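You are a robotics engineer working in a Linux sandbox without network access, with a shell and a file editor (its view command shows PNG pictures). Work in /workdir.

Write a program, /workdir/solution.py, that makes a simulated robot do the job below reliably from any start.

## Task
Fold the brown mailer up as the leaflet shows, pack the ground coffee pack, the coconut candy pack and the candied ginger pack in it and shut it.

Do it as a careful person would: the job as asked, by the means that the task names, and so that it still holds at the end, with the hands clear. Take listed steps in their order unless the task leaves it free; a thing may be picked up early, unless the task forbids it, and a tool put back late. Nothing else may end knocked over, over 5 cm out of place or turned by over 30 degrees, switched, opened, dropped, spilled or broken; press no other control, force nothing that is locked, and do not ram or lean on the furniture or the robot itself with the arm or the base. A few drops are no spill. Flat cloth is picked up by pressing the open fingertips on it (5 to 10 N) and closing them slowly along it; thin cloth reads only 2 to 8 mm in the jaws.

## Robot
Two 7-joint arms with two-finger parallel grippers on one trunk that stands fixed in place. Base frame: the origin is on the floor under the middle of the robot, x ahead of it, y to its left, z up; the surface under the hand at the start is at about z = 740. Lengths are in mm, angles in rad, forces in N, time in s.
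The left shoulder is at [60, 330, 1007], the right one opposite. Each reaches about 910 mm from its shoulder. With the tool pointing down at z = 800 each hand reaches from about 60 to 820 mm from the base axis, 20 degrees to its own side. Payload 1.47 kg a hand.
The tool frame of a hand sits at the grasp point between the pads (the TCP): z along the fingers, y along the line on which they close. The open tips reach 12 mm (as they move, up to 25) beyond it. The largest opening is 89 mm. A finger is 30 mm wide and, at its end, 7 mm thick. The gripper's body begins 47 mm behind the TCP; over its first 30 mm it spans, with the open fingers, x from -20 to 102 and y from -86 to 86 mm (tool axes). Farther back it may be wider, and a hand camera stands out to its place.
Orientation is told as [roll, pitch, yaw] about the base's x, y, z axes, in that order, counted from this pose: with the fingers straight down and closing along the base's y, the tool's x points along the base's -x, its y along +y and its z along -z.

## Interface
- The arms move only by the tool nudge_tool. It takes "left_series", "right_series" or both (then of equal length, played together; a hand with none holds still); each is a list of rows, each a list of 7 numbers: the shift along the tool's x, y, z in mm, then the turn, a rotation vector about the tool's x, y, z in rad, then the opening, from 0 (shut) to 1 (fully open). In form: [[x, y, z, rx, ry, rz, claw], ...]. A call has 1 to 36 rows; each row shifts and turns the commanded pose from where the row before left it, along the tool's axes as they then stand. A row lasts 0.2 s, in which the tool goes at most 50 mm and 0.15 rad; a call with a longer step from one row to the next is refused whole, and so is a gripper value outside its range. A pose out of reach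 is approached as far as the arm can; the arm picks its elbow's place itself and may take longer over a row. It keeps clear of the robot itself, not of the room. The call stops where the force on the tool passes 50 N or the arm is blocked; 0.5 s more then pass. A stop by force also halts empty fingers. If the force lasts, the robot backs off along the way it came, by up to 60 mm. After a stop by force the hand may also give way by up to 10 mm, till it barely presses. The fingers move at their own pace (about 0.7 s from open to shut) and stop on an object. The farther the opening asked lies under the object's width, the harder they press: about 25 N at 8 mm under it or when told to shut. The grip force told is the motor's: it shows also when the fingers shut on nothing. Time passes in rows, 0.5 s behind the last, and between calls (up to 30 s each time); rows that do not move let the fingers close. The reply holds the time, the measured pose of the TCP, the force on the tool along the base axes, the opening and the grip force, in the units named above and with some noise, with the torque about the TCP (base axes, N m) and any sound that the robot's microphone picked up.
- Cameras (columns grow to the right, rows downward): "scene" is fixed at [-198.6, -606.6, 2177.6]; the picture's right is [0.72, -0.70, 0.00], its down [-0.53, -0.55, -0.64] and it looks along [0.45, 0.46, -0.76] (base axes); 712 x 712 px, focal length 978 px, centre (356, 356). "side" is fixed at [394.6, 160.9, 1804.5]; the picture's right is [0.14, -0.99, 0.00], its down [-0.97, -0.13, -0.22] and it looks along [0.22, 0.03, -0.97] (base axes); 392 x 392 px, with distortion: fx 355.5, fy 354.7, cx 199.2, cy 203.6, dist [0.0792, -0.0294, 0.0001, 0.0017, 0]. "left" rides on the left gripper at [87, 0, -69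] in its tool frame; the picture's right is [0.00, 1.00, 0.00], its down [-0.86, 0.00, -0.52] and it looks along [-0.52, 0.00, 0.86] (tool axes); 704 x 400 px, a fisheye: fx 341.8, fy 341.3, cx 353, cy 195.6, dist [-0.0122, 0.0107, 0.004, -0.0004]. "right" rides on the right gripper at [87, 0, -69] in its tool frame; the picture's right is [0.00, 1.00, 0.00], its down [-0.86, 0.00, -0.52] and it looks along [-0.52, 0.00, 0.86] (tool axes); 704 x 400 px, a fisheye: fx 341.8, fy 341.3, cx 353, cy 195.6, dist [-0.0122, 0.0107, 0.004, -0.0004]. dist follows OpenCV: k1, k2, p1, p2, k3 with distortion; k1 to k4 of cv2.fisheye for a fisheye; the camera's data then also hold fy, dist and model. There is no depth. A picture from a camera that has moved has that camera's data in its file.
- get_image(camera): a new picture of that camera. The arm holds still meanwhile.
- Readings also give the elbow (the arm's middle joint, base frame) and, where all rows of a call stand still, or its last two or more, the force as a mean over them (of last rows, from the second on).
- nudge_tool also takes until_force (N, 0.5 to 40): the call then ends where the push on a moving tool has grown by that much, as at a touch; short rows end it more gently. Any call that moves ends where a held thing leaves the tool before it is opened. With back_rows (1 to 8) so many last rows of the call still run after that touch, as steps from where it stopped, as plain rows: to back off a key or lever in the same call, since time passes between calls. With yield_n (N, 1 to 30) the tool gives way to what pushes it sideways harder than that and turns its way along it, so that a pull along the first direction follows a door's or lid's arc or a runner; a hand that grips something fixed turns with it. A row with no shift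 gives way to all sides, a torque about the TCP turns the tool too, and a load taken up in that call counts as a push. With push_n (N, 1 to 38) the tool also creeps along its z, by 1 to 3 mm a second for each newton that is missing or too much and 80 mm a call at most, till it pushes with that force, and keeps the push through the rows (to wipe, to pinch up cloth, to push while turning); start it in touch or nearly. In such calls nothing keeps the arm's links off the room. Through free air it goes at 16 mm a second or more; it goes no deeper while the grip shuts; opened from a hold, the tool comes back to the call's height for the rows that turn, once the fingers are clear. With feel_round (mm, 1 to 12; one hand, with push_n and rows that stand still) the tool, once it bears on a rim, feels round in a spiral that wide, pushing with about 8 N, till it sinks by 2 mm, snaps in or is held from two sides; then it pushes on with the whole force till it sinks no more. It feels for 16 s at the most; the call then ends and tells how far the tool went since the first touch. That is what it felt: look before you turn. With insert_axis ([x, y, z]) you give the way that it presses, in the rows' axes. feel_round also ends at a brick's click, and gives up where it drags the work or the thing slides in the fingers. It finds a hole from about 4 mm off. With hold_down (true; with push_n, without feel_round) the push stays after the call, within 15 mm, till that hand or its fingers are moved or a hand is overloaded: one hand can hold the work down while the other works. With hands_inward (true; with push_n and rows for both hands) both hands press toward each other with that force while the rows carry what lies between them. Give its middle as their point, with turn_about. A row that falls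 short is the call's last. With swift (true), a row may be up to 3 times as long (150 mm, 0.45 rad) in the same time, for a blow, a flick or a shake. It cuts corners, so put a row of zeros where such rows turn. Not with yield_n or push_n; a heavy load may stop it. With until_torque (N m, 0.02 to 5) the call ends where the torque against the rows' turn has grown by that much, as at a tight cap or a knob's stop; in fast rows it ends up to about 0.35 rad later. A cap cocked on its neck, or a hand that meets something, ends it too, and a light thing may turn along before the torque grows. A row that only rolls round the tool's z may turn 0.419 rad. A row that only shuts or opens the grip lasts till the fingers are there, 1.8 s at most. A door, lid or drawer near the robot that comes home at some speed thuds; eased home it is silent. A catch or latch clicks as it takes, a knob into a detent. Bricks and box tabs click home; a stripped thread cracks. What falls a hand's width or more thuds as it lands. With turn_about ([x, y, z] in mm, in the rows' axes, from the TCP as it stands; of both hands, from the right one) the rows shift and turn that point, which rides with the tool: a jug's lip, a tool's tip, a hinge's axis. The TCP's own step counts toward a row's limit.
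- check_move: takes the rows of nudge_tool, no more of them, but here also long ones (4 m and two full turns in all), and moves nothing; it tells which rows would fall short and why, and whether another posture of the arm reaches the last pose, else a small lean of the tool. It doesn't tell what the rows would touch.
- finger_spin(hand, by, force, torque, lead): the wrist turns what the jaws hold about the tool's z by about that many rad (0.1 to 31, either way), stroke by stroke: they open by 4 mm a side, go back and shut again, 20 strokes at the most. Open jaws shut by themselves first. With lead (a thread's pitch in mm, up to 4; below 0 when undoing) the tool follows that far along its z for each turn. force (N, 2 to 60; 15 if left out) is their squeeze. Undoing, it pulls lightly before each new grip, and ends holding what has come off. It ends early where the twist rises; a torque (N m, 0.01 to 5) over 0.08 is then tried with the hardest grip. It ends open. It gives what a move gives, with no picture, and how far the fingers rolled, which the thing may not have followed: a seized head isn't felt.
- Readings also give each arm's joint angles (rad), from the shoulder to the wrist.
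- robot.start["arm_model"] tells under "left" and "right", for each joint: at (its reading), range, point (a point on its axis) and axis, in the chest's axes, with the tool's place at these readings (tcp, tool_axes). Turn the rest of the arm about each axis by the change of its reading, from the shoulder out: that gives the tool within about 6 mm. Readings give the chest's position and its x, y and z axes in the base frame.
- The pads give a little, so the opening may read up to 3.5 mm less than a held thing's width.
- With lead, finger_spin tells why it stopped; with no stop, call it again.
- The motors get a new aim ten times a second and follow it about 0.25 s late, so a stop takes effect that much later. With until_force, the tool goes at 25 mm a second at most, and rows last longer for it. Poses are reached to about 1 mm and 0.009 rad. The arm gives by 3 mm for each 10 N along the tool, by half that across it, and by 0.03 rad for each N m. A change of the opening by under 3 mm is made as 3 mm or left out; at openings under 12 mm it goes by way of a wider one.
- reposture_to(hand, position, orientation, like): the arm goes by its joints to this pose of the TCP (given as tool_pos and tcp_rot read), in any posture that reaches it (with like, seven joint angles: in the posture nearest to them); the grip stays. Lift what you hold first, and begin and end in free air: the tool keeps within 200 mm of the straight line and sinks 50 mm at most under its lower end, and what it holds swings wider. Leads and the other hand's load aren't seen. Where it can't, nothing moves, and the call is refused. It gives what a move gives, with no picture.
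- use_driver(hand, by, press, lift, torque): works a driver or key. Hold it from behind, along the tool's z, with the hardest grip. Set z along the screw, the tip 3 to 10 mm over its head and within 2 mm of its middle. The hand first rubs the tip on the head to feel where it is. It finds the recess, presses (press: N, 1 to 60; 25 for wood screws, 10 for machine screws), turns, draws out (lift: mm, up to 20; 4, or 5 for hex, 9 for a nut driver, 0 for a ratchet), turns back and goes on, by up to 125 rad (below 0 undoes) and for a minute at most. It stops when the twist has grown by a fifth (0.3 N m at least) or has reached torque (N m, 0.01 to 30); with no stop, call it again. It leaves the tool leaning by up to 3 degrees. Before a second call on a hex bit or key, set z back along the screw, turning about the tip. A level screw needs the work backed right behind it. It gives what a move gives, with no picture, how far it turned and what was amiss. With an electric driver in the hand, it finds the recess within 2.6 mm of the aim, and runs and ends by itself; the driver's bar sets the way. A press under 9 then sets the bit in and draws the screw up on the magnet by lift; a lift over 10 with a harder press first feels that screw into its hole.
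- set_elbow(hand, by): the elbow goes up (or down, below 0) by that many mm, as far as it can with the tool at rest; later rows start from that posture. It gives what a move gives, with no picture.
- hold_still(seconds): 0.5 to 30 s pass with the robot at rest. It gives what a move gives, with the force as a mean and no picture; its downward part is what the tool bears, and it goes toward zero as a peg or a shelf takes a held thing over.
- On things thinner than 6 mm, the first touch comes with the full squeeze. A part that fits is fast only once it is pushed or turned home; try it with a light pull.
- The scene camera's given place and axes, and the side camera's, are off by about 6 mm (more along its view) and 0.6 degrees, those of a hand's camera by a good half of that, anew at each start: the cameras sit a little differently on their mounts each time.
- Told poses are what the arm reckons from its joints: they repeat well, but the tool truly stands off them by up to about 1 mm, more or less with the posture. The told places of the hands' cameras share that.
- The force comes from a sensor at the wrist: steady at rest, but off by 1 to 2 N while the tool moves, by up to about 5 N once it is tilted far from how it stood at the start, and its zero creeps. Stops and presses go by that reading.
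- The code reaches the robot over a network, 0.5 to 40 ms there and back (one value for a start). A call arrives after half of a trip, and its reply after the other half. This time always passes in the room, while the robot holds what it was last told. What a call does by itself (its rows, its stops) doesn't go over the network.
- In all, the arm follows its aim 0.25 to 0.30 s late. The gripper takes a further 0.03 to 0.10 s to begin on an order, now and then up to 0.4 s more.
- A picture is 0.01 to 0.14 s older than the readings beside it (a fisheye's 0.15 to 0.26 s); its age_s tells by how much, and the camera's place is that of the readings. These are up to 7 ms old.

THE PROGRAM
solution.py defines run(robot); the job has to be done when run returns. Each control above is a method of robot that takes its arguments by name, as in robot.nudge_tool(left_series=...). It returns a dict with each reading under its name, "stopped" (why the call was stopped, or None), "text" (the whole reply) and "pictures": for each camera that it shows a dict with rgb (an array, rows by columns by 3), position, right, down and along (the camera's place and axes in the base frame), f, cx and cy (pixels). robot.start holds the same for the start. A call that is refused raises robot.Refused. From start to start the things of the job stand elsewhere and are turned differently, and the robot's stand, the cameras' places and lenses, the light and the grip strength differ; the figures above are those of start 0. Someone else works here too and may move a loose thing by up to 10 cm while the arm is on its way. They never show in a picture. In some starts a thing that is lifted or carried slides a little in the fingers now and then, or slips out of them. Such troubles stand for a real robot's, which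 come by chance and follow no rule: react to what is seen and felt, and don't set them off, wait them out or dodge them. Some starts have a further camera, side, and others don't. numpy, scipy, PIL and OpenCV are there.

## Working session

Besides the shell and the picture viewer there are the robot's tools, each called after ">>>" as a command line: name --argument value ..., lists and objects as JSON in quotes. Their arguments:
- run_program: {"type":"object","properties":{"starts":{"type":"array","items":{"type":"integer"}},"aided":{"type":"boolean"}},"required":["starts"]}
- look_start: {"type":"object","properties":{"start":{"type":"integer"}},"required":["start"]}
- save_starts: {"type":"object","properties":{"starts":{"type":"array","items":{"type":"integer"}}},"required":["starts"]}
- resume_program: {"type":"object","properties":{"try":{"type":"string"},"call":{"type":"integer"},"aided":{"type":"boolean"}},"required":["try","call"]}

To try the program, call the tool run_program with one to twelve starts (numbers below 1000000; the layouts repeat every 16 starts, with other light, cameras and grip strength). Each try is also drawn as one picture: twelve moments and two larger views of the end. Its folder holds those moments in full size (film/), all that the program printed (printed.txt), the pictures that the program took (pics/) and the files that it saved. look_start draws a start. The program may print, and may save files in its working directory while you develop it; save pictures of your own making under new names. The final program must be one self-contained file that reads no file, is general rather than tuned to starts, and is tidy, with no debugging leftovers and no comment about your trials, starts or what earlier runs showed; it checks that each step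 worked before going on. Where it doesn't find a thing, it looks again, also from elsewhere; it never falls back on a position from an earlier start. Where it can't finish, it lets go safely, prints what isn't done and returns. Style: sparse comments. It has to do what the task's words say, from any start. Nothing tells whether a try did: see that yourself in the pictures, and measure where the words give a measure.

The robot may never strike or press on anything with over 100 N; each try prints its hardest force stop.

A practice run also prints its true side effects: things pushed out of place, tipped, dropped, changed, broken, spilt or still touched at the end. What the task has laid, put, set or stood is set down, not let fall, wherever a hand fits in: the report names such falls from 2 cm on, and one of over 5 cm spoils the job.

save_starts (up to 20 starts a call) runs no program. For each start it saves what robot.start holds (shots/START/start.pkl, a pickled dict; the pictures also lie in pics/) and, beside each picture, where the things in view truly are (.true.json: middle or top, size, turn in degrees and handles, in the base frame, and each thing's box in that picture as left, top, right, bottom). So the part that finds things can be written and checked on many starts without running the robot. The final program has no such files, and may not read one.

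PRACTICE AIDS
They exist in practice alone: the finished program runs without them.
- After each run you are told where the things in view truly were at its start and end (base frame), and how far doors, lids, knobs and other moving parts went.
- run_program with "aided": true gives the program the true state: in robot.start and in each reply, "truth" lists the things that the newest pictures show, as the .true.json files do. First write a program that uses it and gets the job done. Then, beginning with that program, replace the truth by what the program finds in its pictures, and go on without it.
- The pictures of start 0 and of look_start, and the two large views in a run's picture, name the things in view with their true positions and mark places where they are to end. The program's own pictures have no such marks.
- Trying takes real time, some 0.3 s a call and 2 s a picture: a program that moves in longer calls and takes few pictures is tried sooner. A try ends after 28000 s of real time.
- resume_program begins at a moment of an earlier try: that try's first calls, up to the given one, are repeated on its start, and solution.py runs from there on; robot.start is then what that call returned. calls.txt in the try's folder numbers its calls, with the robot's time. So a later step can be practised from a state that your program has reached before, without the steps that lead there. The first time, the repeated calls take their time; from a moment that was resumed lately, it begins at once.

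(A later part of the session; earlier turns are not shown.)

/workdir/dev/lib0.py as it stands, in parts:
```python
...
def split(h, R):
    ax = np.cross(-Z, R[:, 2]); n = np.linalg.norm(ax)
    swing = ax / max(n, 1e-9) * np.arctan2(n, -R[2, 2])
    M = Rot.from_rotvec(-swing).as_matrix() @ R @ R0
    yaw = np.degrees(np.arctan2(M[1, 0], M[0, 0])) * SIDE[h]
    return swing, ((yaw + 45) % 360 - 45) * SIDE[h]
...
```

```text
truly, at the end (base frame, mm): brown mailer middle [533.0, -4.0, 741.0], turned -92.0 degrees; ground coffee pack middle [542.0, 53.0, 754.0], turned -92.0 degrees; brown mailer inside top [537.0, -4.0, 743.0], turned -92.0 degrees; coconut candy pack middle [539.0, -61.0, 754.0], turned -92.0 degrees; candied ginger pack middle [539.0, -5.0, 754.0], turned -92.0 degrees; brown mailer right wall top middle [530.0, -104.0, 794.0], turned to 92.9 degrees (shut 90.0, open 0.0); brown mailer left wall top middle [537.0, 96.0, 794.0], turned to 91.1 degrees (shut 90.0, open 0.0); brown mailer right front ear middle [501.0, -103.0, 767.0], turned to 89.4 degrees (shut 90.0, open 0.0); brown mailer left front ear middle [507.0, 97.0, 767.0], turned to 89.4 degrees (shut 90.0, open 0.0); brown mailer right outer wall middle [530.0, -108.0, 768.0], turned to 89.5 degrees (shut 90.0, open 0.0); brown mailer right lid wing middle [531.0, -94.0, 773.0], turned to 96.4 degrees (shut 90.0, open 0.0); brown mailer right inner wall middle [530.0, -101.0, 768.0], turned to 86.3 degrees (shut 90.0, open 0.0); brown mailer left lid wing middle [537.0, 86.0, 773.0], turned to 95.1 degrees (shut 90.0, open 0.0); brown mailer left outer wall middle [537.0, 99.0, 768.0], turned to 89.5 degrees (shut 90.0, open 0.0); brown mailer left inner wall middle [537.0, 92.0,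 769.0], turned to 88.1 degrees (shut 90.0, open 0.0); brown mailer right back ear middle [559.0, -105.0, 766.0], turned to 89.4 degrees (shut 90.0, open 0.0)
truly, parts that move: brown mailer left front ear turns from 90 (shut) to 0 (open) degrees: -0 at the start, -7.6 to 158.9 on the way, 89.4 at the end; brown mailer right front ear turns from 90 (shut) to 0 (open) degrees: -0 at the start, -7.6 to 157.2 on the way, 89.4 at the end; brown mailer left outer wall turns from 90 (shut) to 0 (open) degrees: -0 at the start, -0.1 to 90.5 on the way, 89.5 at the end; brown mailer left wall top turns from 90 (shut) to 0 (open) degrees: -0 at the start, -0.2 to 98.6 on the way, 91.1 at the end; brown mailer right inner wall turns from 90 (shut) to 0 (open) degrees: 0 at the start, 0 to 110 on the way, 86.3 at the end; brown mailer left inner wall turns from 90 (shut) to 0 (open) degrees: 0 at the start, 0 to 110.2 on the way, 88.1 at the end; brown mailer right wall top turns from 90 (shut) to 0 (open) degrees: 0 at the start, 0 to 98.3 on the way, 92.9 at the end; brown mailer front wall turns from 90 (shut) to 0 (open) degrees: 0 at the start, 0 to 138.3 on the way, 89.2 at the end
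The mailer is packed and shut.

start 3016: the program ran to its end; ended at 1195 s after 657 calls; force stops 0; side effects: none; picture: runs/075_start3016/film.png
truly, at the start (base frame, mm): brown mailer middle [604.0, -128.0, 741.0], turned -128.0 degrees; ground coffee pack middle [624.0, 220.0, 751.0], turned -49.0 degrees; brown mailer inside top [607.0, -131.0, 743.0], turned -128.0 degrees; coconut candy pack middle [612.0, -358.0, 751.0], turned 166.0 degrees; candied ginger pack middle [644.0, -491.0, 751.0], turned -43.0 degrees; brown mailer front wall middle [543.0, -81.0, 741.0], turned to 0.0 degrees (shut 90.0, open 0.0); brown mailer right inner wall middle [489.0, -278.0, 741.0], turned to 0.0 degrees (shut 90.0, open 0.0); brown mailer left front ear middle [618.0, 15.0, 741.0], turned to -0.0 degrees (shut 90.0, open 0.0); brown mailer right wall top middle [506.0, -255.0, 741.0], turned to 0.0 degrees (shut 90.0, open 0.0); brown mailer right back ear middle [590.0, -272.0, 741.0], turned to 0.0 degrees (shut 90.0, open 0.0); brown mailer right outer wall middle [525.0, -231.0, 741.0], turned to -0.0 degrees (shut 90.0, open 0.0); brown mailer right front ear middle [469.0, -178.0, 741.0], turned to -0.0 degrees (shut 90.0, open 0.0); brown mailer right lid wing middle [659.0, -311.0, 741.0], turned to 0.0 degrees (shut 90.0, open 0.0); brown mailer left outer wall middle [684.0, -25.0, 741.0], turned to -0.0 degrees (shut 90.0, open 0.0); brown mailer left wall top middle [702.0, -2.0, 741.0], turned to 0.0 degrees (shut 90.0, open 0.0); brown mailer left inner wall middle [720.0, 21.0, 741.0], turned to 0.0 degrees (shut 90.0, open 0.0)
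truly, at the end (base frame, mm): brown mailer middle [531.0, -8.0, 741.0], turned -92.0 degrees; ground coffee pack middle [538.0, 46.0, 754.0], turned -92.0 degrees; coconut candy pack middle [537.0, -64.0, 754.0], turned -91.0 degrees; candied ginger pack middle [538.0, -11.0, 754.0], turned 88.0 degrees; brown mailer right wall top middle [528.0, -108.0, 794.0], turned to 92.8 degrees (shut 90.0, open 0.0); brown mailer left wall top middle [534.0, 92.0, 795.0], turned to 85.4 degrees (shut 90.0, open 0.0); brown mailer right front ear middle [499.0, -107.0, 767.0], turned to 89.4 degrees (shut 90.0, open 0.0); brown mailer left front ear middle [505.0, 93.0, 767.0], turned to 89.4 degrees (shut 90.0, open 0.0); brown mailer right outer wall middle [528.0, -111.0, 768.0], turned to 89.5 degrees (shut 90.0, open 0.0); brown mailer right lid wing middle [529.0, -97.0, 773.0], turned to 97.6 degrees (shut 90.0, open 0.0); brown mailer right inner wall middle [529.0, -104.0, 768.0], turned to 86.4 degrees (shut 90.0, open 0.0); brown mailer left lid wing middle [535.0, 82.0, 773.0], turned to 95.7 degrees (shut 90.0, open 0.0); brown mailer left outer wall middle [534.0, 96.0, 768.0], turned to 89.5 degrees (shut 90.0, open 0.0); brown mailer left inner wall middle [534.0, 89.0, 769.0], turned to 93.8 degrees (shut 90.0, open 0.0); brown mailer right back ear middle [557.0, -109.0, 766.0], turned to 89.4 degrees (shut 90.0, open 0.0); brown mailer left back ear middle [563.0, 91.0, 766.0], turned to 89.4 degrees (shut 90.0, open 0.0)
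truly, parts that move: brown mailer front wall turns from 90 (shut) to 0 (open) degrees: 0 at the start, 0 to 138.6 on the way, 89.2 at the end; brown mailer right inner wall turns from 90 (shut) to 0 (open) degrees: 0 at the start, 0 to 109.6 on the way, 86.4 at the end; brown mailer left front ear turns from 90 (shut) to 0 (open) degrees: -0 at the start, -8.3 to 158.6 on the way, 89.4 at the end; brown mailer right wall top turns from 90 (shut) to 0 (open) degrees: 0 at the start, 0 to 98.5 on the way, 92.8 at the end; brown mailer right back ear turns from 90 (shut) to 0 (open) degrees: 0 at the start, -1.1 to 153 on the way, 89.4 at the end; brown mailer right outer wall turns from 90 (shut) to 0 (open) degrees: -0 at the start, -0 to 90.5 on the way, 89.5 at the end; brown mailer right front ear turns from 90 (shut) to 0 (open) degrees: -0 at the start, -8.3 to 159.3 on the way, 89.4 at the end; brown mailer right lid wing turns from 90 (shut) to 0 (open) degrees: 0 at the start, 0 to 164 on the way, 97.6 at the end
Trying to fold the right wing: the right wing stands at 79 degrees only
The mailer is packed and shut.

start 3017: the program ran to its end; ended at 1187 s after 653 calls; force stops 0; side effects: none; picture: runs/075_start3017/film.png
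truly, at the start (base frame, mm): brown mailer middle [650.0, -45.0, 741.0], turned 89.0 degrees; ground coffee pack middle [547.0, 319.0, 751.0], turned 15.0 degrees; brown mailer inside top [646.0, -45.0, 743.0], turned 89.0 degrees; coconut candy pack middle [457.0, -234.0, 751.0], turned -149.0 degrees; candied ginger pack middle [655.0, -343.0, 751.0], turned 124.0 degrees; brown mailer left lid wing middle [493.0, -154.0, 741.0], turned to 0.0 degrees (shut 90.0, open 0.0); brown mailer tuck flap middle [422.0, -42.0, 741.0], turned to -0.0 degrees (shut 90.0, open 0.0); brown mailer left back ear middle [571.0, -166.0, 741.0], turned to 0.0 degrees (shut 90.0, open 0.0); brown mailer right lid wing middle [496.0, 68.0, 741.0], turned to 0.0 degrees (shut 90.0, open 0.0); brown mailer lid middle [495.0, -43.0, 741.0], turned to -0.0 degrees (shut 90.0, open 0.0); brown mailer back wall middle [571.0, -44.0, 741.0], turned to -0.0 degrees (shut 90.0, open 0.0); brown mailer right back ear middle [575.0, 78.0, 741.0], turned to 0.0 degrees (shut 90.0, open 0.0); brown mailer left outer wall middle [648.0, -175.0, 741.0], turned to -0.0 degrees (shut 90.0, open 0.0); brown mailer left wall top middle [647.0, -205.0, 741.0], turned to -0.0 degrees (shut 90.0, open 0.0); brown mailer left inner wall middle [647.0, -234.0, 741.0], turned to 0.0 degrees (shut 90.0, open 0.0); brown mailer right outer wall middle [652.0, 85.0, 741.0], turned to -0.0 degrees (shut 90.0, open 0.0)
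truly, at the end (base frame, mm): brown mailer middle [490.0, -2.0, 741.0], turned -91.0 degrees; ground coffee pack middle [496.0, 56.0, 754.0], turned -90.0 degrees; brown mailer inside top [494.0, -2.0, 743.0], turned -91.0 degrees; coconut candy pack middle [492.0, -57.0, 754.0], turned -90.0 degrees; candied ginger pack middle [492.0, -1.0, 754.0], turned -89.0 degrees; brown mailer right wall top middle [489.0, -102.0, 794.0], turned to 93.2 degrees (shut 90.0, open 0.0); brown mailer left wall top middle [491.0, 99.0, 794.0], turned to 92.2 degrees (shut 90.0, open 0.0); brown mailer right front ear middle [460.0, -101.0, 767.0], turned to 89.4 degrees (shut 90.0, open 0.0); brown mailer left front ear middle [461.0, 99.0, 767.0], turned to 89.4 degrees (shut 90.0, open 0.0); brown mailer right lid wing middle [490.0, -91.0, 773.0], turned to 96.7 degrees (shut 90.0, open 0.0); brown mailer right outer wall middle [489.0, -105.0, 768.0], turned to 89.5 degrees (shut 90.0, open 0.0); brown mailer right inner wall middle [489.0, -98.0, 768.0], turned to 86.0 degrees (shut 90.0, open 0.0); brown mailer left outer wall middle [491.0, 102.0, 768.0], turned to 89.5 degrees (shut 90.0, open 0.0); brown mailer left lid wing middle [491.0, 89.0, 773.0], turned to 95.6 degrees (shut 90.0, open 0.0); brown mailer left inner wall middle [491.0, 95.0, 769.0], turned to 87.0 degrees (shut 90.0, open 0.0); brown mailer right back ear middle [518.0, -102.0, 766.0], turned to 89.4 degrees (shut 90.0, open 0.0)
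truly, parts that move: brown mailer left lid wing turns from 90 (shut) to 0 (open) degrees: 0 at the start, 0 to 163.9 on the way, 95.6 at the end; brown mailer tuck flap turns from 90 (shut) to 0 (open) degrees: -0 at the start, -0 to 114.8 on the way, 88.2 at the end; brown mailer left back ear turns from 90 (shut) to 0 (open) degrees: 0 at the start, -8.8 to 151.6 on the way, 89.4 at the end; brown mailer right lid wing turns from 90 (shut) to 0 (open) degrees: 0 at the start, 0 to 165.8 on the way, 96.7 at the end; brown mailer lid turns from 90 (shut) to 0 (open) degrees: -0 at the start, -12.3 to 91.3 on the way, 91.3 at the end; brown mailer back wall turns from 90 (shut) to 0 (open) degrees: -0 at the start, -0 to 140.3 on the way, 91.3 at the end; brown mailer right back ear turns from 90 (shut) to 0 (open) degrees: 0 at the start, -1 to 157.6 on the way, 89.4 at the end; brown mailer left outer wall turns from 90 (shut) to 0 (open) degrees: -0 at the start, -0.1 to 90.5 on the way, 89.5 at the end
The mailer is packed and shut.

start 3018: the program ran to its end; ended at 1186 s after 673 calls; force stops 0; side effects: none; picture: runs/075_start3018/film.png
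truly, at the start (base frame, mm): brown mailer middle [675.0, 28.0, 741.0], turned 63.0 degrees; ground coffee pack middle [558.0, 272.0, 751.0], turned 116.0 degrees; brown mailer inside top [671.0, 30.0, 743.0], turned 63.0 degrees; coconut candy pack middle [557.0, -300.0, 751.0], turned 85.0 degrees; candied ginger pack middle [822.0, -378.0, 751.0], turned 47.0 degrees; brown mailer tuck flap middle [473.0, 132.0, 741.0], turned to -0.0 degrees (shut 90.0, open 0.0); brown mailer lid middle [537.0, 99.0, 741.0], turned to -0.0 degrees (shut 90.0, open 0.0); brown mailer left lid wing middle [486.0, 0.0, 741.0], turned to 0.0 degrees (shut 90.0, open 0.0); brown mailer back wall middle [605.0, 64.0, 741.0], turned to -0.0 degrees (shut 90.0, open 0.0); brown mailer right lid wing middle [587.0, 198.0, 741.0], turned to 0.0 degrees (shut 90.0, open 0.0); brown mailer left inner wall middle [588.0, -140.0, 741.0], turned to 0.0 degrees (shut 90.0, open 0.0); brown mailer left back ear middle [551.0, -45.0, 741.0], turned to 0.0 degrees (shut 90.0, open 0.0); brown mailer left wall top middle [602.0, -114.0, 741.0], turned to 0.0 degrees (shut 90.0, open 0.0); brown mailer left outer wall middle [615.0, -87.0, 741.0], turned to -0.0 degrees (shut 90.0, open 0.0); brown mailer right back ear middle [662.0, 172.0, 741.0], turned to 0.0 degrees (shut 90.0, open 0.0); brown mailer left front ear middle [687.0, -115.0, 741.0], turned to -0.0 degrees (shut 90.0, open 0.0)
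truly, at the end (base frame, mm): brown mailer middle [580.0, -5.0, 741.0], turned -91.0 degrees; ground coffee pack middle [587.0, 51.0, 754.0], turned 88.0 degrees; brown mailer inside top [584.0, -6.0, 743.0], turned -91.0 degrees; coconut candy pack middle [587.0, -62.0, 754.0], turned -91.0 degrees; candied ginger pack middle [588.0, -7.0, 754.0], turned 89.0 degrees; brown mailer right wall top middle [578.0, -106.0, 794.0], turned to 93.0 degrees (shut 90.0, open 0.0); brown mailer left wall top middle [583.0, 95.0, 794.0], turned to 91.8 degrees (shut 90.0, open 0.0); brown mailer right front ear middle [549.0, -105.0, 767.0], turned to 89.4 degrees (shut 90.0, open 0.0); brown mailer left front ear middle [553.0, 95.0, 767.0], turned to 89.4 degrees (shut 90.0, open 0.0); brown mailer right outer wall middle [578.0, -109.0, 768.0], turned to 89.5 degrees (shut 90.0, open 0.0); brown mailer right lid wing middle [579.0, -96.0, 773.0], turned to 95.4 degrees (shut 90.0, open 0.0); brown mailer right inner wall middle [578.0, -102.0, 768.0], turned to 86.3 degrees (shut 90.0, open 0.0); brown mailer left lid wing middle [583.0, 85.0, 773.0], turned to 96.0 degrees (shut 90.0, open 0.0); brown mailer left outer wall middle [583.0, 98.0, 768.0], turned to 89.5 degrees (shut 90.0, open 0.0); brown mailer left inner wall middle [583.0, 91.0, 769.0], turned to 87.4 degrees (shut 90.0, open 0.0); brown mailer right back ear middle [607.0, -106.0, 766.0], turned to 89.4 degrees (shut 90.0, open 0.0)
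truly, parts that move: brown mailer tuck flap turns from 90 (shut) to 0 (open) degrees: -0 at the start, -0.2 to 115.8 on the way, 88.2 at the end; brown mailer lid turns from 90 (shut) to 0 (open) degrees: -0 at the start, -12.2 to 91.4 on the way, 91.3 at the end; brown mailer left lid wing turns from 90 (shut) to 0 (open) degrees: 0 at the start, 0 to 164.7 on the way, 96 at the end; brown mailer back wall turns from 90 (shut) to 0 (open) degrees: -0 at the start, -0 to 139.7 on the way, 91.3 at the end; brown mailer right lid wing turns from 90 (shut) to 0 (open) degrees: 0 at the start, 0 to 164.1 on the way, 95.4 at the end; brown mailer left inner wall turns from 90 (shut) to 0 (open) degrees: 0 at the start, 0 to 111.4 on the way, 87.4 at the end; brown mailer left back ear turns from 90 (shut) to 0 (open) degrees: 0 at the start, -7.5 to 156.9 on the way, 89.4 at the end; brown mailer left wall top turns from 90 (shut) to 0 (open) degrees: 0 at the start, -0.2 to 98.3 on the way, 91.8 at the end
The mailer is packed and shut.

start 3020: the program ran to its end; ended at 1143 s after 652 calls; force stops 0; side effects: none; picture: runs/075_start3020/film.png
truly, at the start (base frame, mm): brown mailer middle [518.0, -87.0, 741.0], turned -87.0 degrees; ground coffee pack middle [441.0, 233.0, 751.0], turned 163.0 degrees; brown mailer inside top [522.0, -87.0, 743.0], turned -87.0 degrees; coconut candy pack middle [475.0, -390.0, 751.0], turned -26.0 degrees; candied ginger pack middle [602.0, -340.0, 751.0], turned 120.0 degrees; brown mailer right front ear middle [449.0, -214.0, 741.0], turned to -0.0 degrees (shut 90.0, open 0.0); brown mailer right wall top middle [527.0, -247.0, 741.0], turned to 0.0 degrees (shut 90.0, open 0.0); brown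 mailer right inner wall middle [529.0, -276.0, 741.0], turned to 0.0 degrees (shut 90.0, open 0.0); brown mailer right outer wall middle [526.0, -217.0, 741.0], turned to -0.0 degrees (shut 90.0, open 0.0); brown mailer front wall middle [441.0, -92.0, 741.0], turned to 0.0 degrees (shut 90.0, open 0.0); brown mailer left front ear middle [435.0, 31.0, 741.0], turned to -0.0 degrees (shut 90.0, open 0.0); brown mailer right back ear middle [602.0, -205.0, 741.0], turned to 0.0 degrees (shut 90.0, open 0.0); brown mailer left outer wall middle [511.0, 43.0, 741.0], turned to -0.0 degrees (shut 90.0, open 0.0); brown mailer left wall top middle [510.0, 72.0, 741.0], turned to -0.0 degrees (shut 90.0, open 0.0); brown mailer left inner wall middle [508.0, 101.0, 741.0], turned to 0.0 degrees (shut 90.0, open 0.0); brown mailer back wall middle [596.0, -83.0, 741.0], turned to -0.0 degrees (shut 90.0, open 0.0)
truly, at the end (base frame, mm): brown mailer middle [488.0, -2.0, 741.0], turned -90.0 degrees; ground coffee pack middle [491.0, 56.0, 754.0], turned 89.0 degrees; brown mailer inside top [492.0, -2.0, 743.0], turned -90.0 degrees; coconut candy pack middle [495.0, -59.0, 754.0], turned 90.0 degrees; candied ginger pack middle [494.0, -5.0, 754.0], turned -91.0 degrees; brown mailer right wall top middle [487.0, -102.0, 794.0], turned to 93.5 degrees (shut 90.0, open 0.0); brown mailer left wall top middle [489.0, 98.0, 794.0], turned to 91.6 degrees (shut 90.0, open 0.0); brown mailer right front ear middle [457.0, -102.0, 767.0], turned to 89.4 degrees (shut 90.0, open 0.0); brown mailer left front ear middle [459.0, 99.0, 767.0], turned to 89.4 degrees (shut 90.0, open 0.0); brown mailer right outer wall middle [487.0, -105.0, 768.0], turned to 89.5 degrees (shut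 90.0, open 0.0); brown mailer right lid wing middle [488.0, -92.0, 773.0], turned to 95.6 degrees (shut 90.0, open 0.0); brown mailer left outer wall middle [489.0, 102.0, 768.0], turned to 89.5 degrees (shut 90.0, open 0.0); brown mailer right inner wall middle [487.0, -98.0, 768.0], turned to 85.7 degrees (shut 90.0, open 0.0); brown mailer left lid wing middle [489.0, 88.0, 773.0], turned to 97.7 degrees (shut 90.0, open 0.0); brown mailer left inner wall middle [489.0, 95.0, 769.0], turned to 87.7 degrees (shut 90.0, open 0.0); brown mailer right back ear middle [516.0, -102.0, 766.0], turned to 89.4 degrees (shut 90.0, open 0.0)
truly, parts that move: brown mailer right front ear turns from 90 (shut) to 0 (open) degrees: -0 at the start, -12.6 to 160.5 on the way, 89.4 at the end; brown mailer right wall top turns from 90 (shut) to 0 (open) degrees: 0 at the start, 0 to 98.8 on the way, 93.5 at the end; brown mailer right inner wall turns from 90 (shut) to 0 (open) degrees: 0 at the start, 0 to 110.5 on the way, 85.7 at the end; brown mailer right outer wall turns from 90 (shut) to 0 (open) degrees: -0 at the start, -0 to 90.5 on the way, 89.5 at the end; brown mailer front wall turns from 90 (shut) to 0 (open) degrees: 0 at the start, 0 to 140.7 on the way, 89.1 at the end; brown mailer left front ear turns from 90 (shut) to 0 (open) degrees: -0 at the start, -12.6 to 162.1 on the way, 89.4 at the end; brown mailer right back ear turns from 90 (shut) to 0 (open) degrees: 0 at the start, -1.1 to 154.8 on the way, 89.4 at the end; brown mailer left outer wall turns from 90 (shut) to 0 (open) degrees: -0 at the start, -0.1 to 90.5 on the way, 89.5 at the end
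Trying to fold the left side: the mailer has shifted
The mailer is packed and shut.

start 3022: the program ran to its end; ended at 1108 s after 598 calls; force stops 0; side effects: none; picture: runs/075_start3022/film.png
truly, at the start (base frame, mm): brown mailer middle [459.0, -26.0, 741.0], turned -96.0 degrees; ground coffee pack middle [480.0, 271.0, 751.0], turned 76.0 degrees; brown mailer inside top [463.0, -27.0, 743.0], turned -96.0 degrees; coconut candy pack middle [561.0, -276.0, 751.0], turned -162.0 degrees; candied ginger pack middle [761.0, -184.0, 751.0], turned 12.0 degrees; brown mailer right back ear middle [523.0, -156.0, 741.0], turned to 0.0 degrees (shut 90.0, open 0.0); brown mailer right lid wing middle [602.0, -152.0, 741.0], turned to 0.0 degrees (shut 90.0, open 0.0); brown mailer right inner wall middle [440.0, -214.0, 741.0], turned to 0.0 degrees (shut 90.0, open 0.0); brown mailer right wall top middle [443.0, -185.0, 741.0], turned to 0.0 degrees (shut 90.0, open 0.0); brown mailer right outer wall middle [446.0, -156.0, 741.0], turned to -0.0 degrees (shut 90.0, open 0.0); brown mailer left wall top middle [475.0, 133.0, 741.0], turned to 0.0 degrees (shut 90.0, open 0.0); brown mailer left outer wall middle [472.0, 103.0, 741.0], turned to -0.0 degrees (shut 90.0, open 0.0); brown mailer left inner wall middle [477.0, 162.0, 741.0], turned to 0.0 degrees (shut 90.0, open 0.0); brown mailer left front ear middle [395.0, 103.0, 741.0], turned to -0.0 degrees (shut 90.0, open 0.0); brown mailer left back ear middle [547.0, 88.0, 741.0], turned to 0.0 degrees (shut 90.0, open 0.0); brown mailer lid middle [613.0, -42.0, 741.0], turned to -0.0 degrees (shut 90.0, open 0.0)
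truly, at the end (base frame, mm): brown mailer middle [490.0, -3.0, 741.0], turned -91.0 degrees; brown mailer inside top [494.0, -3.0, 743.0], turned -91.0 degrees; coconut candy pack middle [495.0, -59.0, 754.0], turned -90.0 degrees; candied ginger pack middle [496.0, -3.0, 754.0], turned 90.0 degrees; brown mailer right wall top middle [489.0, -104.0, 794.0], turned to 93.2 degrees (shut 90.0, open 0.0); brown mailer left wall top middle [491.0, 97.0, 794.0], turned to 93.5 degrees (shut 90.0, open 0.0); brown mailer right front ear middle [459.0, -103.0, 767.0], turned to 89.4 degrees (shut 90.0, open 0.0); brown mailer left front ear middle [461.0, 97.0, 767.0], turned to 89.4 degrees (shut 90.0, open 0.0); brown mailer right outer wall middle [489.0, -107.0, 768.0], turned to 89.5 degrees (shut 90.0, open 0.0); brown mailer right lid wing middle [489.0, -93.0, 773.0], turned to 96.4 degrees (shut 90.0, open 0.0); brown mailer left outer wall middle [491.0, 100.0, 768.0], turned to 89.5 degrees (shut 90.0, open 0.0); brown mailer left lid wing middle [491.0, 87.0, 773.0], turned to 96.1 degrees (shut 90.0, open 0.0); brown mailer right inner wall middle [489.0, -100.0, 768.0], turned to 86.1 degrees (shut 90.0, open 0.0); brown mailer left inner wall middle [491.0, 93.0, 768.0], turned to 85.7 degrees (shut 90.0, open 0.0); brown mailer right back ear middle [517.0, -104.0, 766.0], turned to 89.4 degrees (shut 90.0, open 0.0); brown mailer left back ear middle [519.0, 96.0, 766.0], turned to 89.4 degrees (shut 90.0, open 0.0)
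truly, parts that move: brown mailer right back ear turns from 90 (shut) to 0 (open) degrees: 0 at the start, -1.2 to 152.3 on the way, 89.4 at the end; brown mailer right lid wing turns from 90 (shut) to 0 (open) degrees: 0 at the start, 0 to 165.8 on the way, 96.4 at the end; brown mailer right inner wall turns from 90 (shut) to 0 (open) degrees: 0 at the start, 0 to 110.2 on the way, 86.1 at the end; brown mailer right wall top turns from 90 (shut) to 0 (open) degrees: 0 at the start, -0.1 to 98.6 on the way, 93.2 at the end; brown mailer right outer wall turns from 90 (shut) to 0 (open) degrees: -0 at the start, -0 to 90.5 on the way, 89.5 at the end; brown mailer left wall top turns from 90 (shut) to 0 (open) degrees: 0 at the start, -0.2 to 98.5 on the way, 93.5 at the end; brown mailer left outer wall turns from 90 (shut) to 0 (open) degrees: -0 at the start, -0.1 to 90.5 on the way, 89.5 at the end; brown mailer left inner wall turns from 90 (shut) to 0 (open) degrees: 0 at the start, 0 to 109.7 on the way, 85.7 at the end
The mailer is packed and shut.

start 3023: the program ran to its end; ended at 1244 s after 683 calls; force stops 0; side effects: none; picture: runs/075_start3023/film.png
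truly, at the start (base frame, mm): brown mailer middle [633.0, 36.0, 741.0], turned 152.0 degrees; ground coffee pack middle [574.0, 273.0, 751.0], turned 92.0 degrees; brown mailer inside top [632.0, 33.0, 743.0], turned 152.0 degrees; coconut candy pack middle [601.0, -257.0, 751.0], turned 100.0 degrees; candied ginger pack middle [483.0, -292.0, 751.0], turned -99.0 degrees; brown mailer right inner wall middle [466.0, 125.0, 741.0], turned to 0.0 degrees (shut 90.0, open 0.0); brown mailer right wall top middle [492.0, 111.0, 741.0], turned to -0.0 degrees (shut 90.0, open 0.0); brown mailer right outer wall middle [518.0, 97.0, 741.0], turned to -0.0 degrees (shut 90.0, open 0.0); brown mailer tuck flap middle [527.0, -164.0, 741.0], turned to -0.0 degrees (shut 90.0, open 0.0); brown mailer right back ear middle [490.0, 26.0, 741.0], turned to 0.0 degrees (shut 90.0, open 0.0); brown mailer right front ear middle [561.0, 161.0, 741.0], turned to -0.0 degrees (shut 90.0, open 0.0); brown mailer right lid wing middle [463.0, -49.0, 741.0], turned to 0.0 degrees (shut 90.0, open 0.0); brown mailer lid middle [561.0, -100.0, 741.0], turned to -0.0 degrees (shut 90.0, open 0.0); brown mailer back wall middle [597.0, -33.0, 741.0], turned to -0.0 degrees (shut 90.0, open 0.0); brown mailer front wall middle [670.0, 105.0, 741.0], turned to 0.0 degrees (shut 90.0, open 0.0); brown mailer left lid wing middle [659.0, -153.0, 741.0], turned to 0.0 degrees (shut 90.0, open 0.0)
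truly, at the end (base frame, mm): brown mailer middle [532.0, 0.0, 741.0], turned -93.0 degrees; ground coffee pack middle [542.0, 55.0, 754.0], turned -94.0 degrees; coconut candy pack middle [534.0, -56.0, 754.0], turned -92.0 degrees; candied ginger pack middle [536.0, 0.0, 754.0], turned 87.0 degrees; brown mailer right wall top middle [527.0, -100.0, 794.0], turned to 92.9 degrees (shut 90.0, open 0.0); brown mailer left wall top middle [536.0, 100.0, 794.0], turned to 91.0 degrees (shut 90.0, open 0.0); brown mailer right front ear middle [498.0, -99.0, 767.0], turned to 89.4 degrees (shut 90.0, open 0.0); brown mailer left front ear middle [507.0, 101.0, 767.0], turned to 89.4 degrees (shut 90.0, open 0.0); brown mailer right outer wall middle [527.0, -104.0, 768.0], turned to 89.5 degrees (shut 90.0, open 0.0); brown mailer right lid wing middle [528.0, -90.0, 773.0], turned to 96.4 degrees (shut 90.0, open 0.0); brown mailer right inner wall middle [527.0, -96.0, 768.0], turned to 86.3 degrees (shut 90.0, open 0.0); brown mailer left lid wing middle [536.0, 90.0, 773.0], turned to 95.3 degrees (shut 90.0, open 0.0); brown mailer left outer wall middle [536.0, 103.0, 768.0], turned to 89.5 degrees (shut 90.0, open 0.0); brown mailer left inner wall middle [536.0, 96.0, 769.0], turned to 88.2 degrees (shut 90.0, open 0.0); brown mailer left back ear middle [565.0, 99.0, 766.0], turned to 89.4 degrees (shut 90.0, open 0.0); brown mailer front wall middle [480.0, 2.0, 768.0], turned to 89.2 degrees (shut 90.0, open 0.0)
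truly, parts that move: brown mailer right inner wall turns from 90 (shut) to 0 (open) degrees: 0 at the start, 0 to 109.5 on the way, 86.3 at the end; brown mailer right wall top turns from 90 (shut) to 0 (open) degrees: -0 at the start, -0 to 98.6 on the way, 92.9 at the end; brown mailer right outer wall turns from 90 (shut) to 0 (open) degrees: -0 at the start, -0 to 90.5 on the way, 89.5 at the end; brown mailer tuck flap turns from 90 (shut) to 0 (open) degrees: -0 at the start, -0 to 116.9 on the way, 88.2 at the end; brown mailer right back ear turns from 90 (shut) to 0 (open) degrees: 0 at the start, -1.2 to 153.7 on the way, 89.4 at the end; brown mailer right front ear turns from 90 (shut) to 0 (open) degrees: -0 at the start, -7.9 to 157 on the way, 89.4 at the end; brown mailer right lid wing turns from 90 (shut) to 0 (open) degrees: 0 at the start, 0 to 165.7 on the way, 96.4 at the end; brown mailer lid turns from 90 (shut) to 0 (open) degrees: -0 at the start, -12.6 to 91.4 on the way, 91.3 at the end
The mailer is packed and shut.
```

```bash
cd /workdir && cmp solution.py final_v3.py && echo same; ls runs/075_start3022 runs/075_start3022/film; ls runs/075_start3022/pics | tail -30; for d in runs/075_*; do echo "$d: $(cat $d/printed.txt | tr '\n' '|')"; done
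```

```text
same
runs/075_start3022:
calls.txt
film
film.png
pics
printed.txt
solution.py

runs/075_start3022/film:
00_0s.png
01_41s.png
02_76s.png
03_115s.png
04_170s.png
05_248s.png
06_397s.png
07_555s.png
08_722s.png
09_846s.png
10_990s.png
11_1108s.png
508_right.json
508_right.png
516_left.json
516_left.png
534_left.json
534_left.png
535_right.json
535_right.png
550_right.json
550_right.png
568_left.json
568_left.png
569_right.json
569_right.png
577_right.json
577_right.png
597_left.json
597_left.png
598_right.json
598_right.png
610_right.json
610_right.png
638_left.json
638_left.png
639_right.json
639_right.png
654_left.json
654_left.png
655_right.json
655_right.png
runs/075_start3008: The mailer is packed and shut.|
runs/075_start3010: Trying to fold the left wing: the left wing stands at 80 degrees only|The mailer is packed and shut.|
runs/075_start3012: Trying to put the coconut pack in: the coconut pack slipped|Trying to put the ginger pack in: the ginger pack slipped|The mailer is packed and shut.|
runs/075_start3013: The mailer is packed and shut.|
runs/075_start3014: The mailer is packed and shut.|
runs/075_start3015: The mailer is packed and shut.|
runs/075_start3016: Trying to fold the right wing: the right wing stands at 79 degrees only|The mailer is packed and shut.|
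runs/075_start3017: The mailer is packed and shut.|
runs/075_start3018: The mailer is packed and shut.|
runs/075_start3020: Trying to fold the left side: the mailer has shifted|The mailer is packed and shut.|
runs/075_start3022: The mailer is packed and shut.|
runs/075_start3023: The mailer is packed and shut.|
```

View /workdir/runs/075_start3022/film.png

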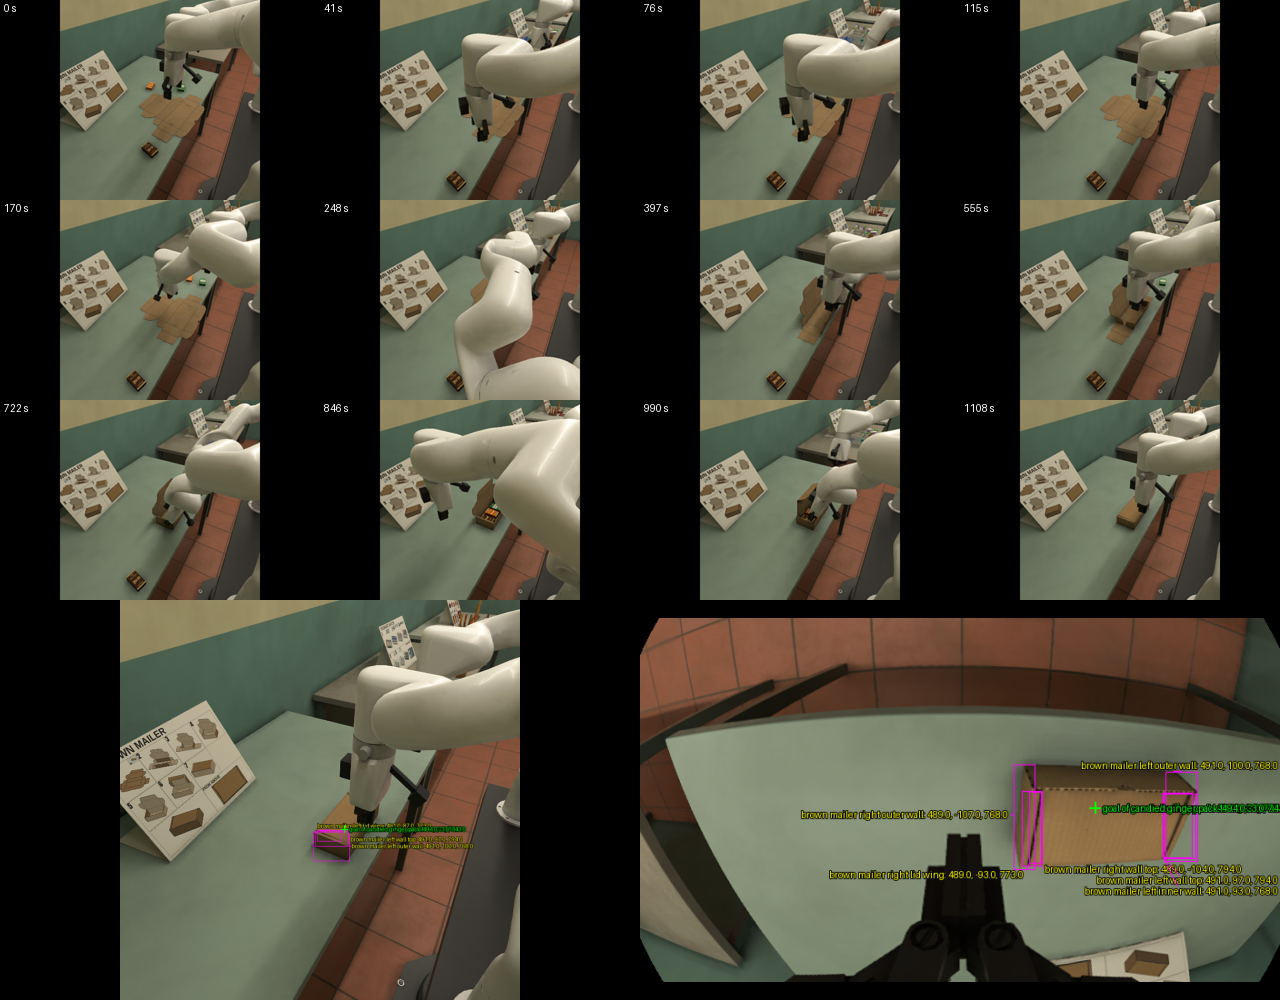

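View /workdir/runs/075_start3012/film.png

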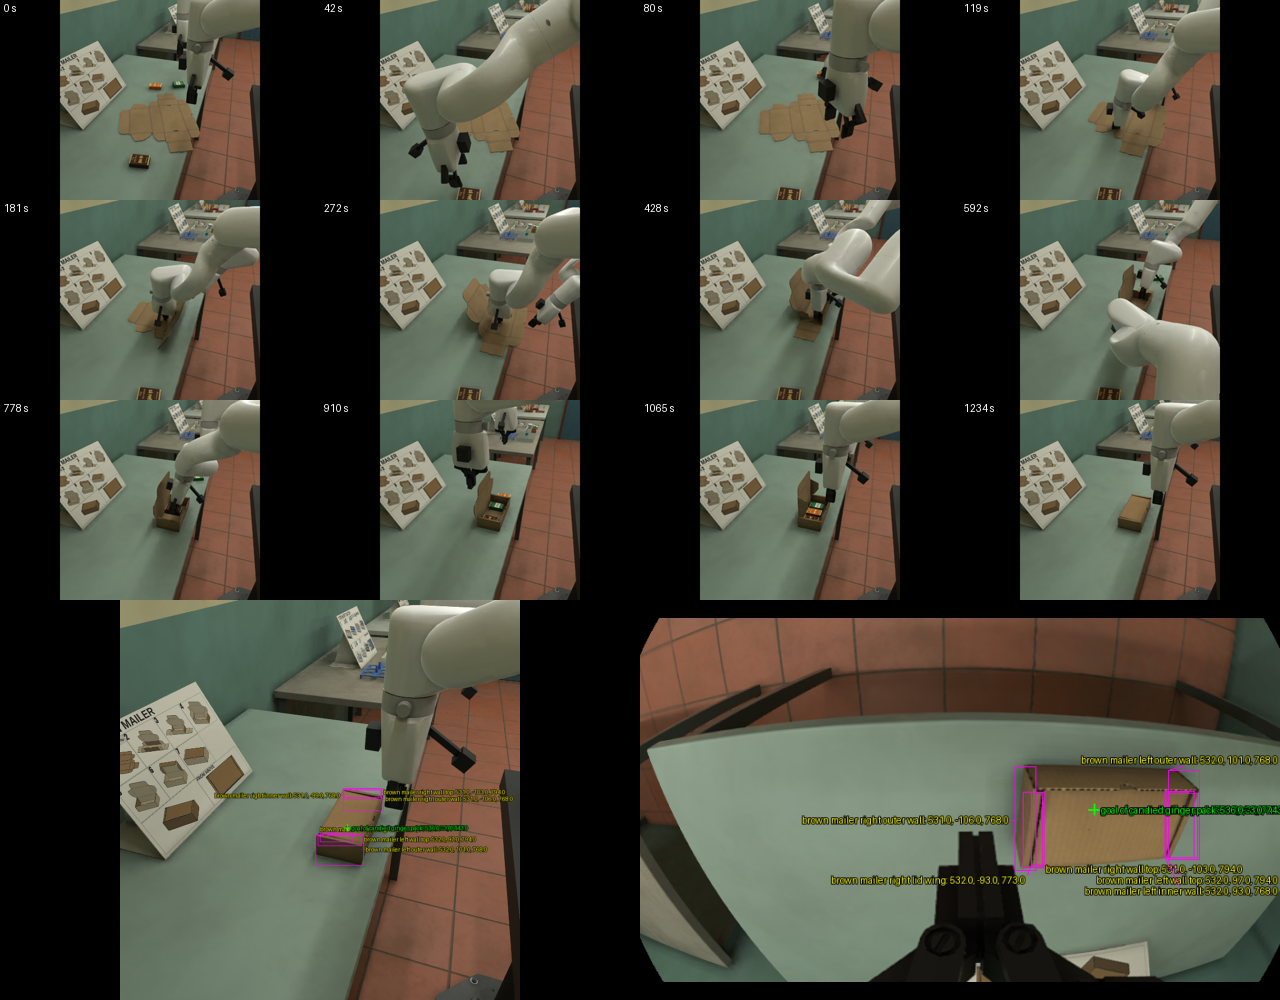

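```bash
cd /workdir && python - <<'E'
import glob,os
from PIL import Image, ImageDraw
runs=sorted(glob.glob('runs/075_*'))
for part in (0,1):
    sheet=Image.new('RGB',(3*520,6*260))
    for i,r in enumerate(runs[6*part:6*part+6]):
        L=sorted(glob.glob(r+'/pics/*_left.png'),key=lambda p:int(os.path.basename(p).split('_')[0]))
        R=sorted(glob.glob(r+'/pics/*_right.png'),key=lambda p:int(os.path.basename(p).split('_')[0]))
        for j,(p,box) in enumerate(((L[-3],(40,70,460,280)),(R[-1],(284,100,704,310)),(L[-1],(0,100,420,310)))):
            im=Image.open(p).convert('RGB').crop(box).resize((520,260),Image.LANCZOS)
            ImageDraw.Draw(im).text((4,4),r[-4:]+' '+os.path.basename(p),fill=(255,255,0))
            sheet.paste(im,(520*j,260*i))
    sheet.save(f'dev/ends075_{part}.png')
E
```

```text
(no output)
```

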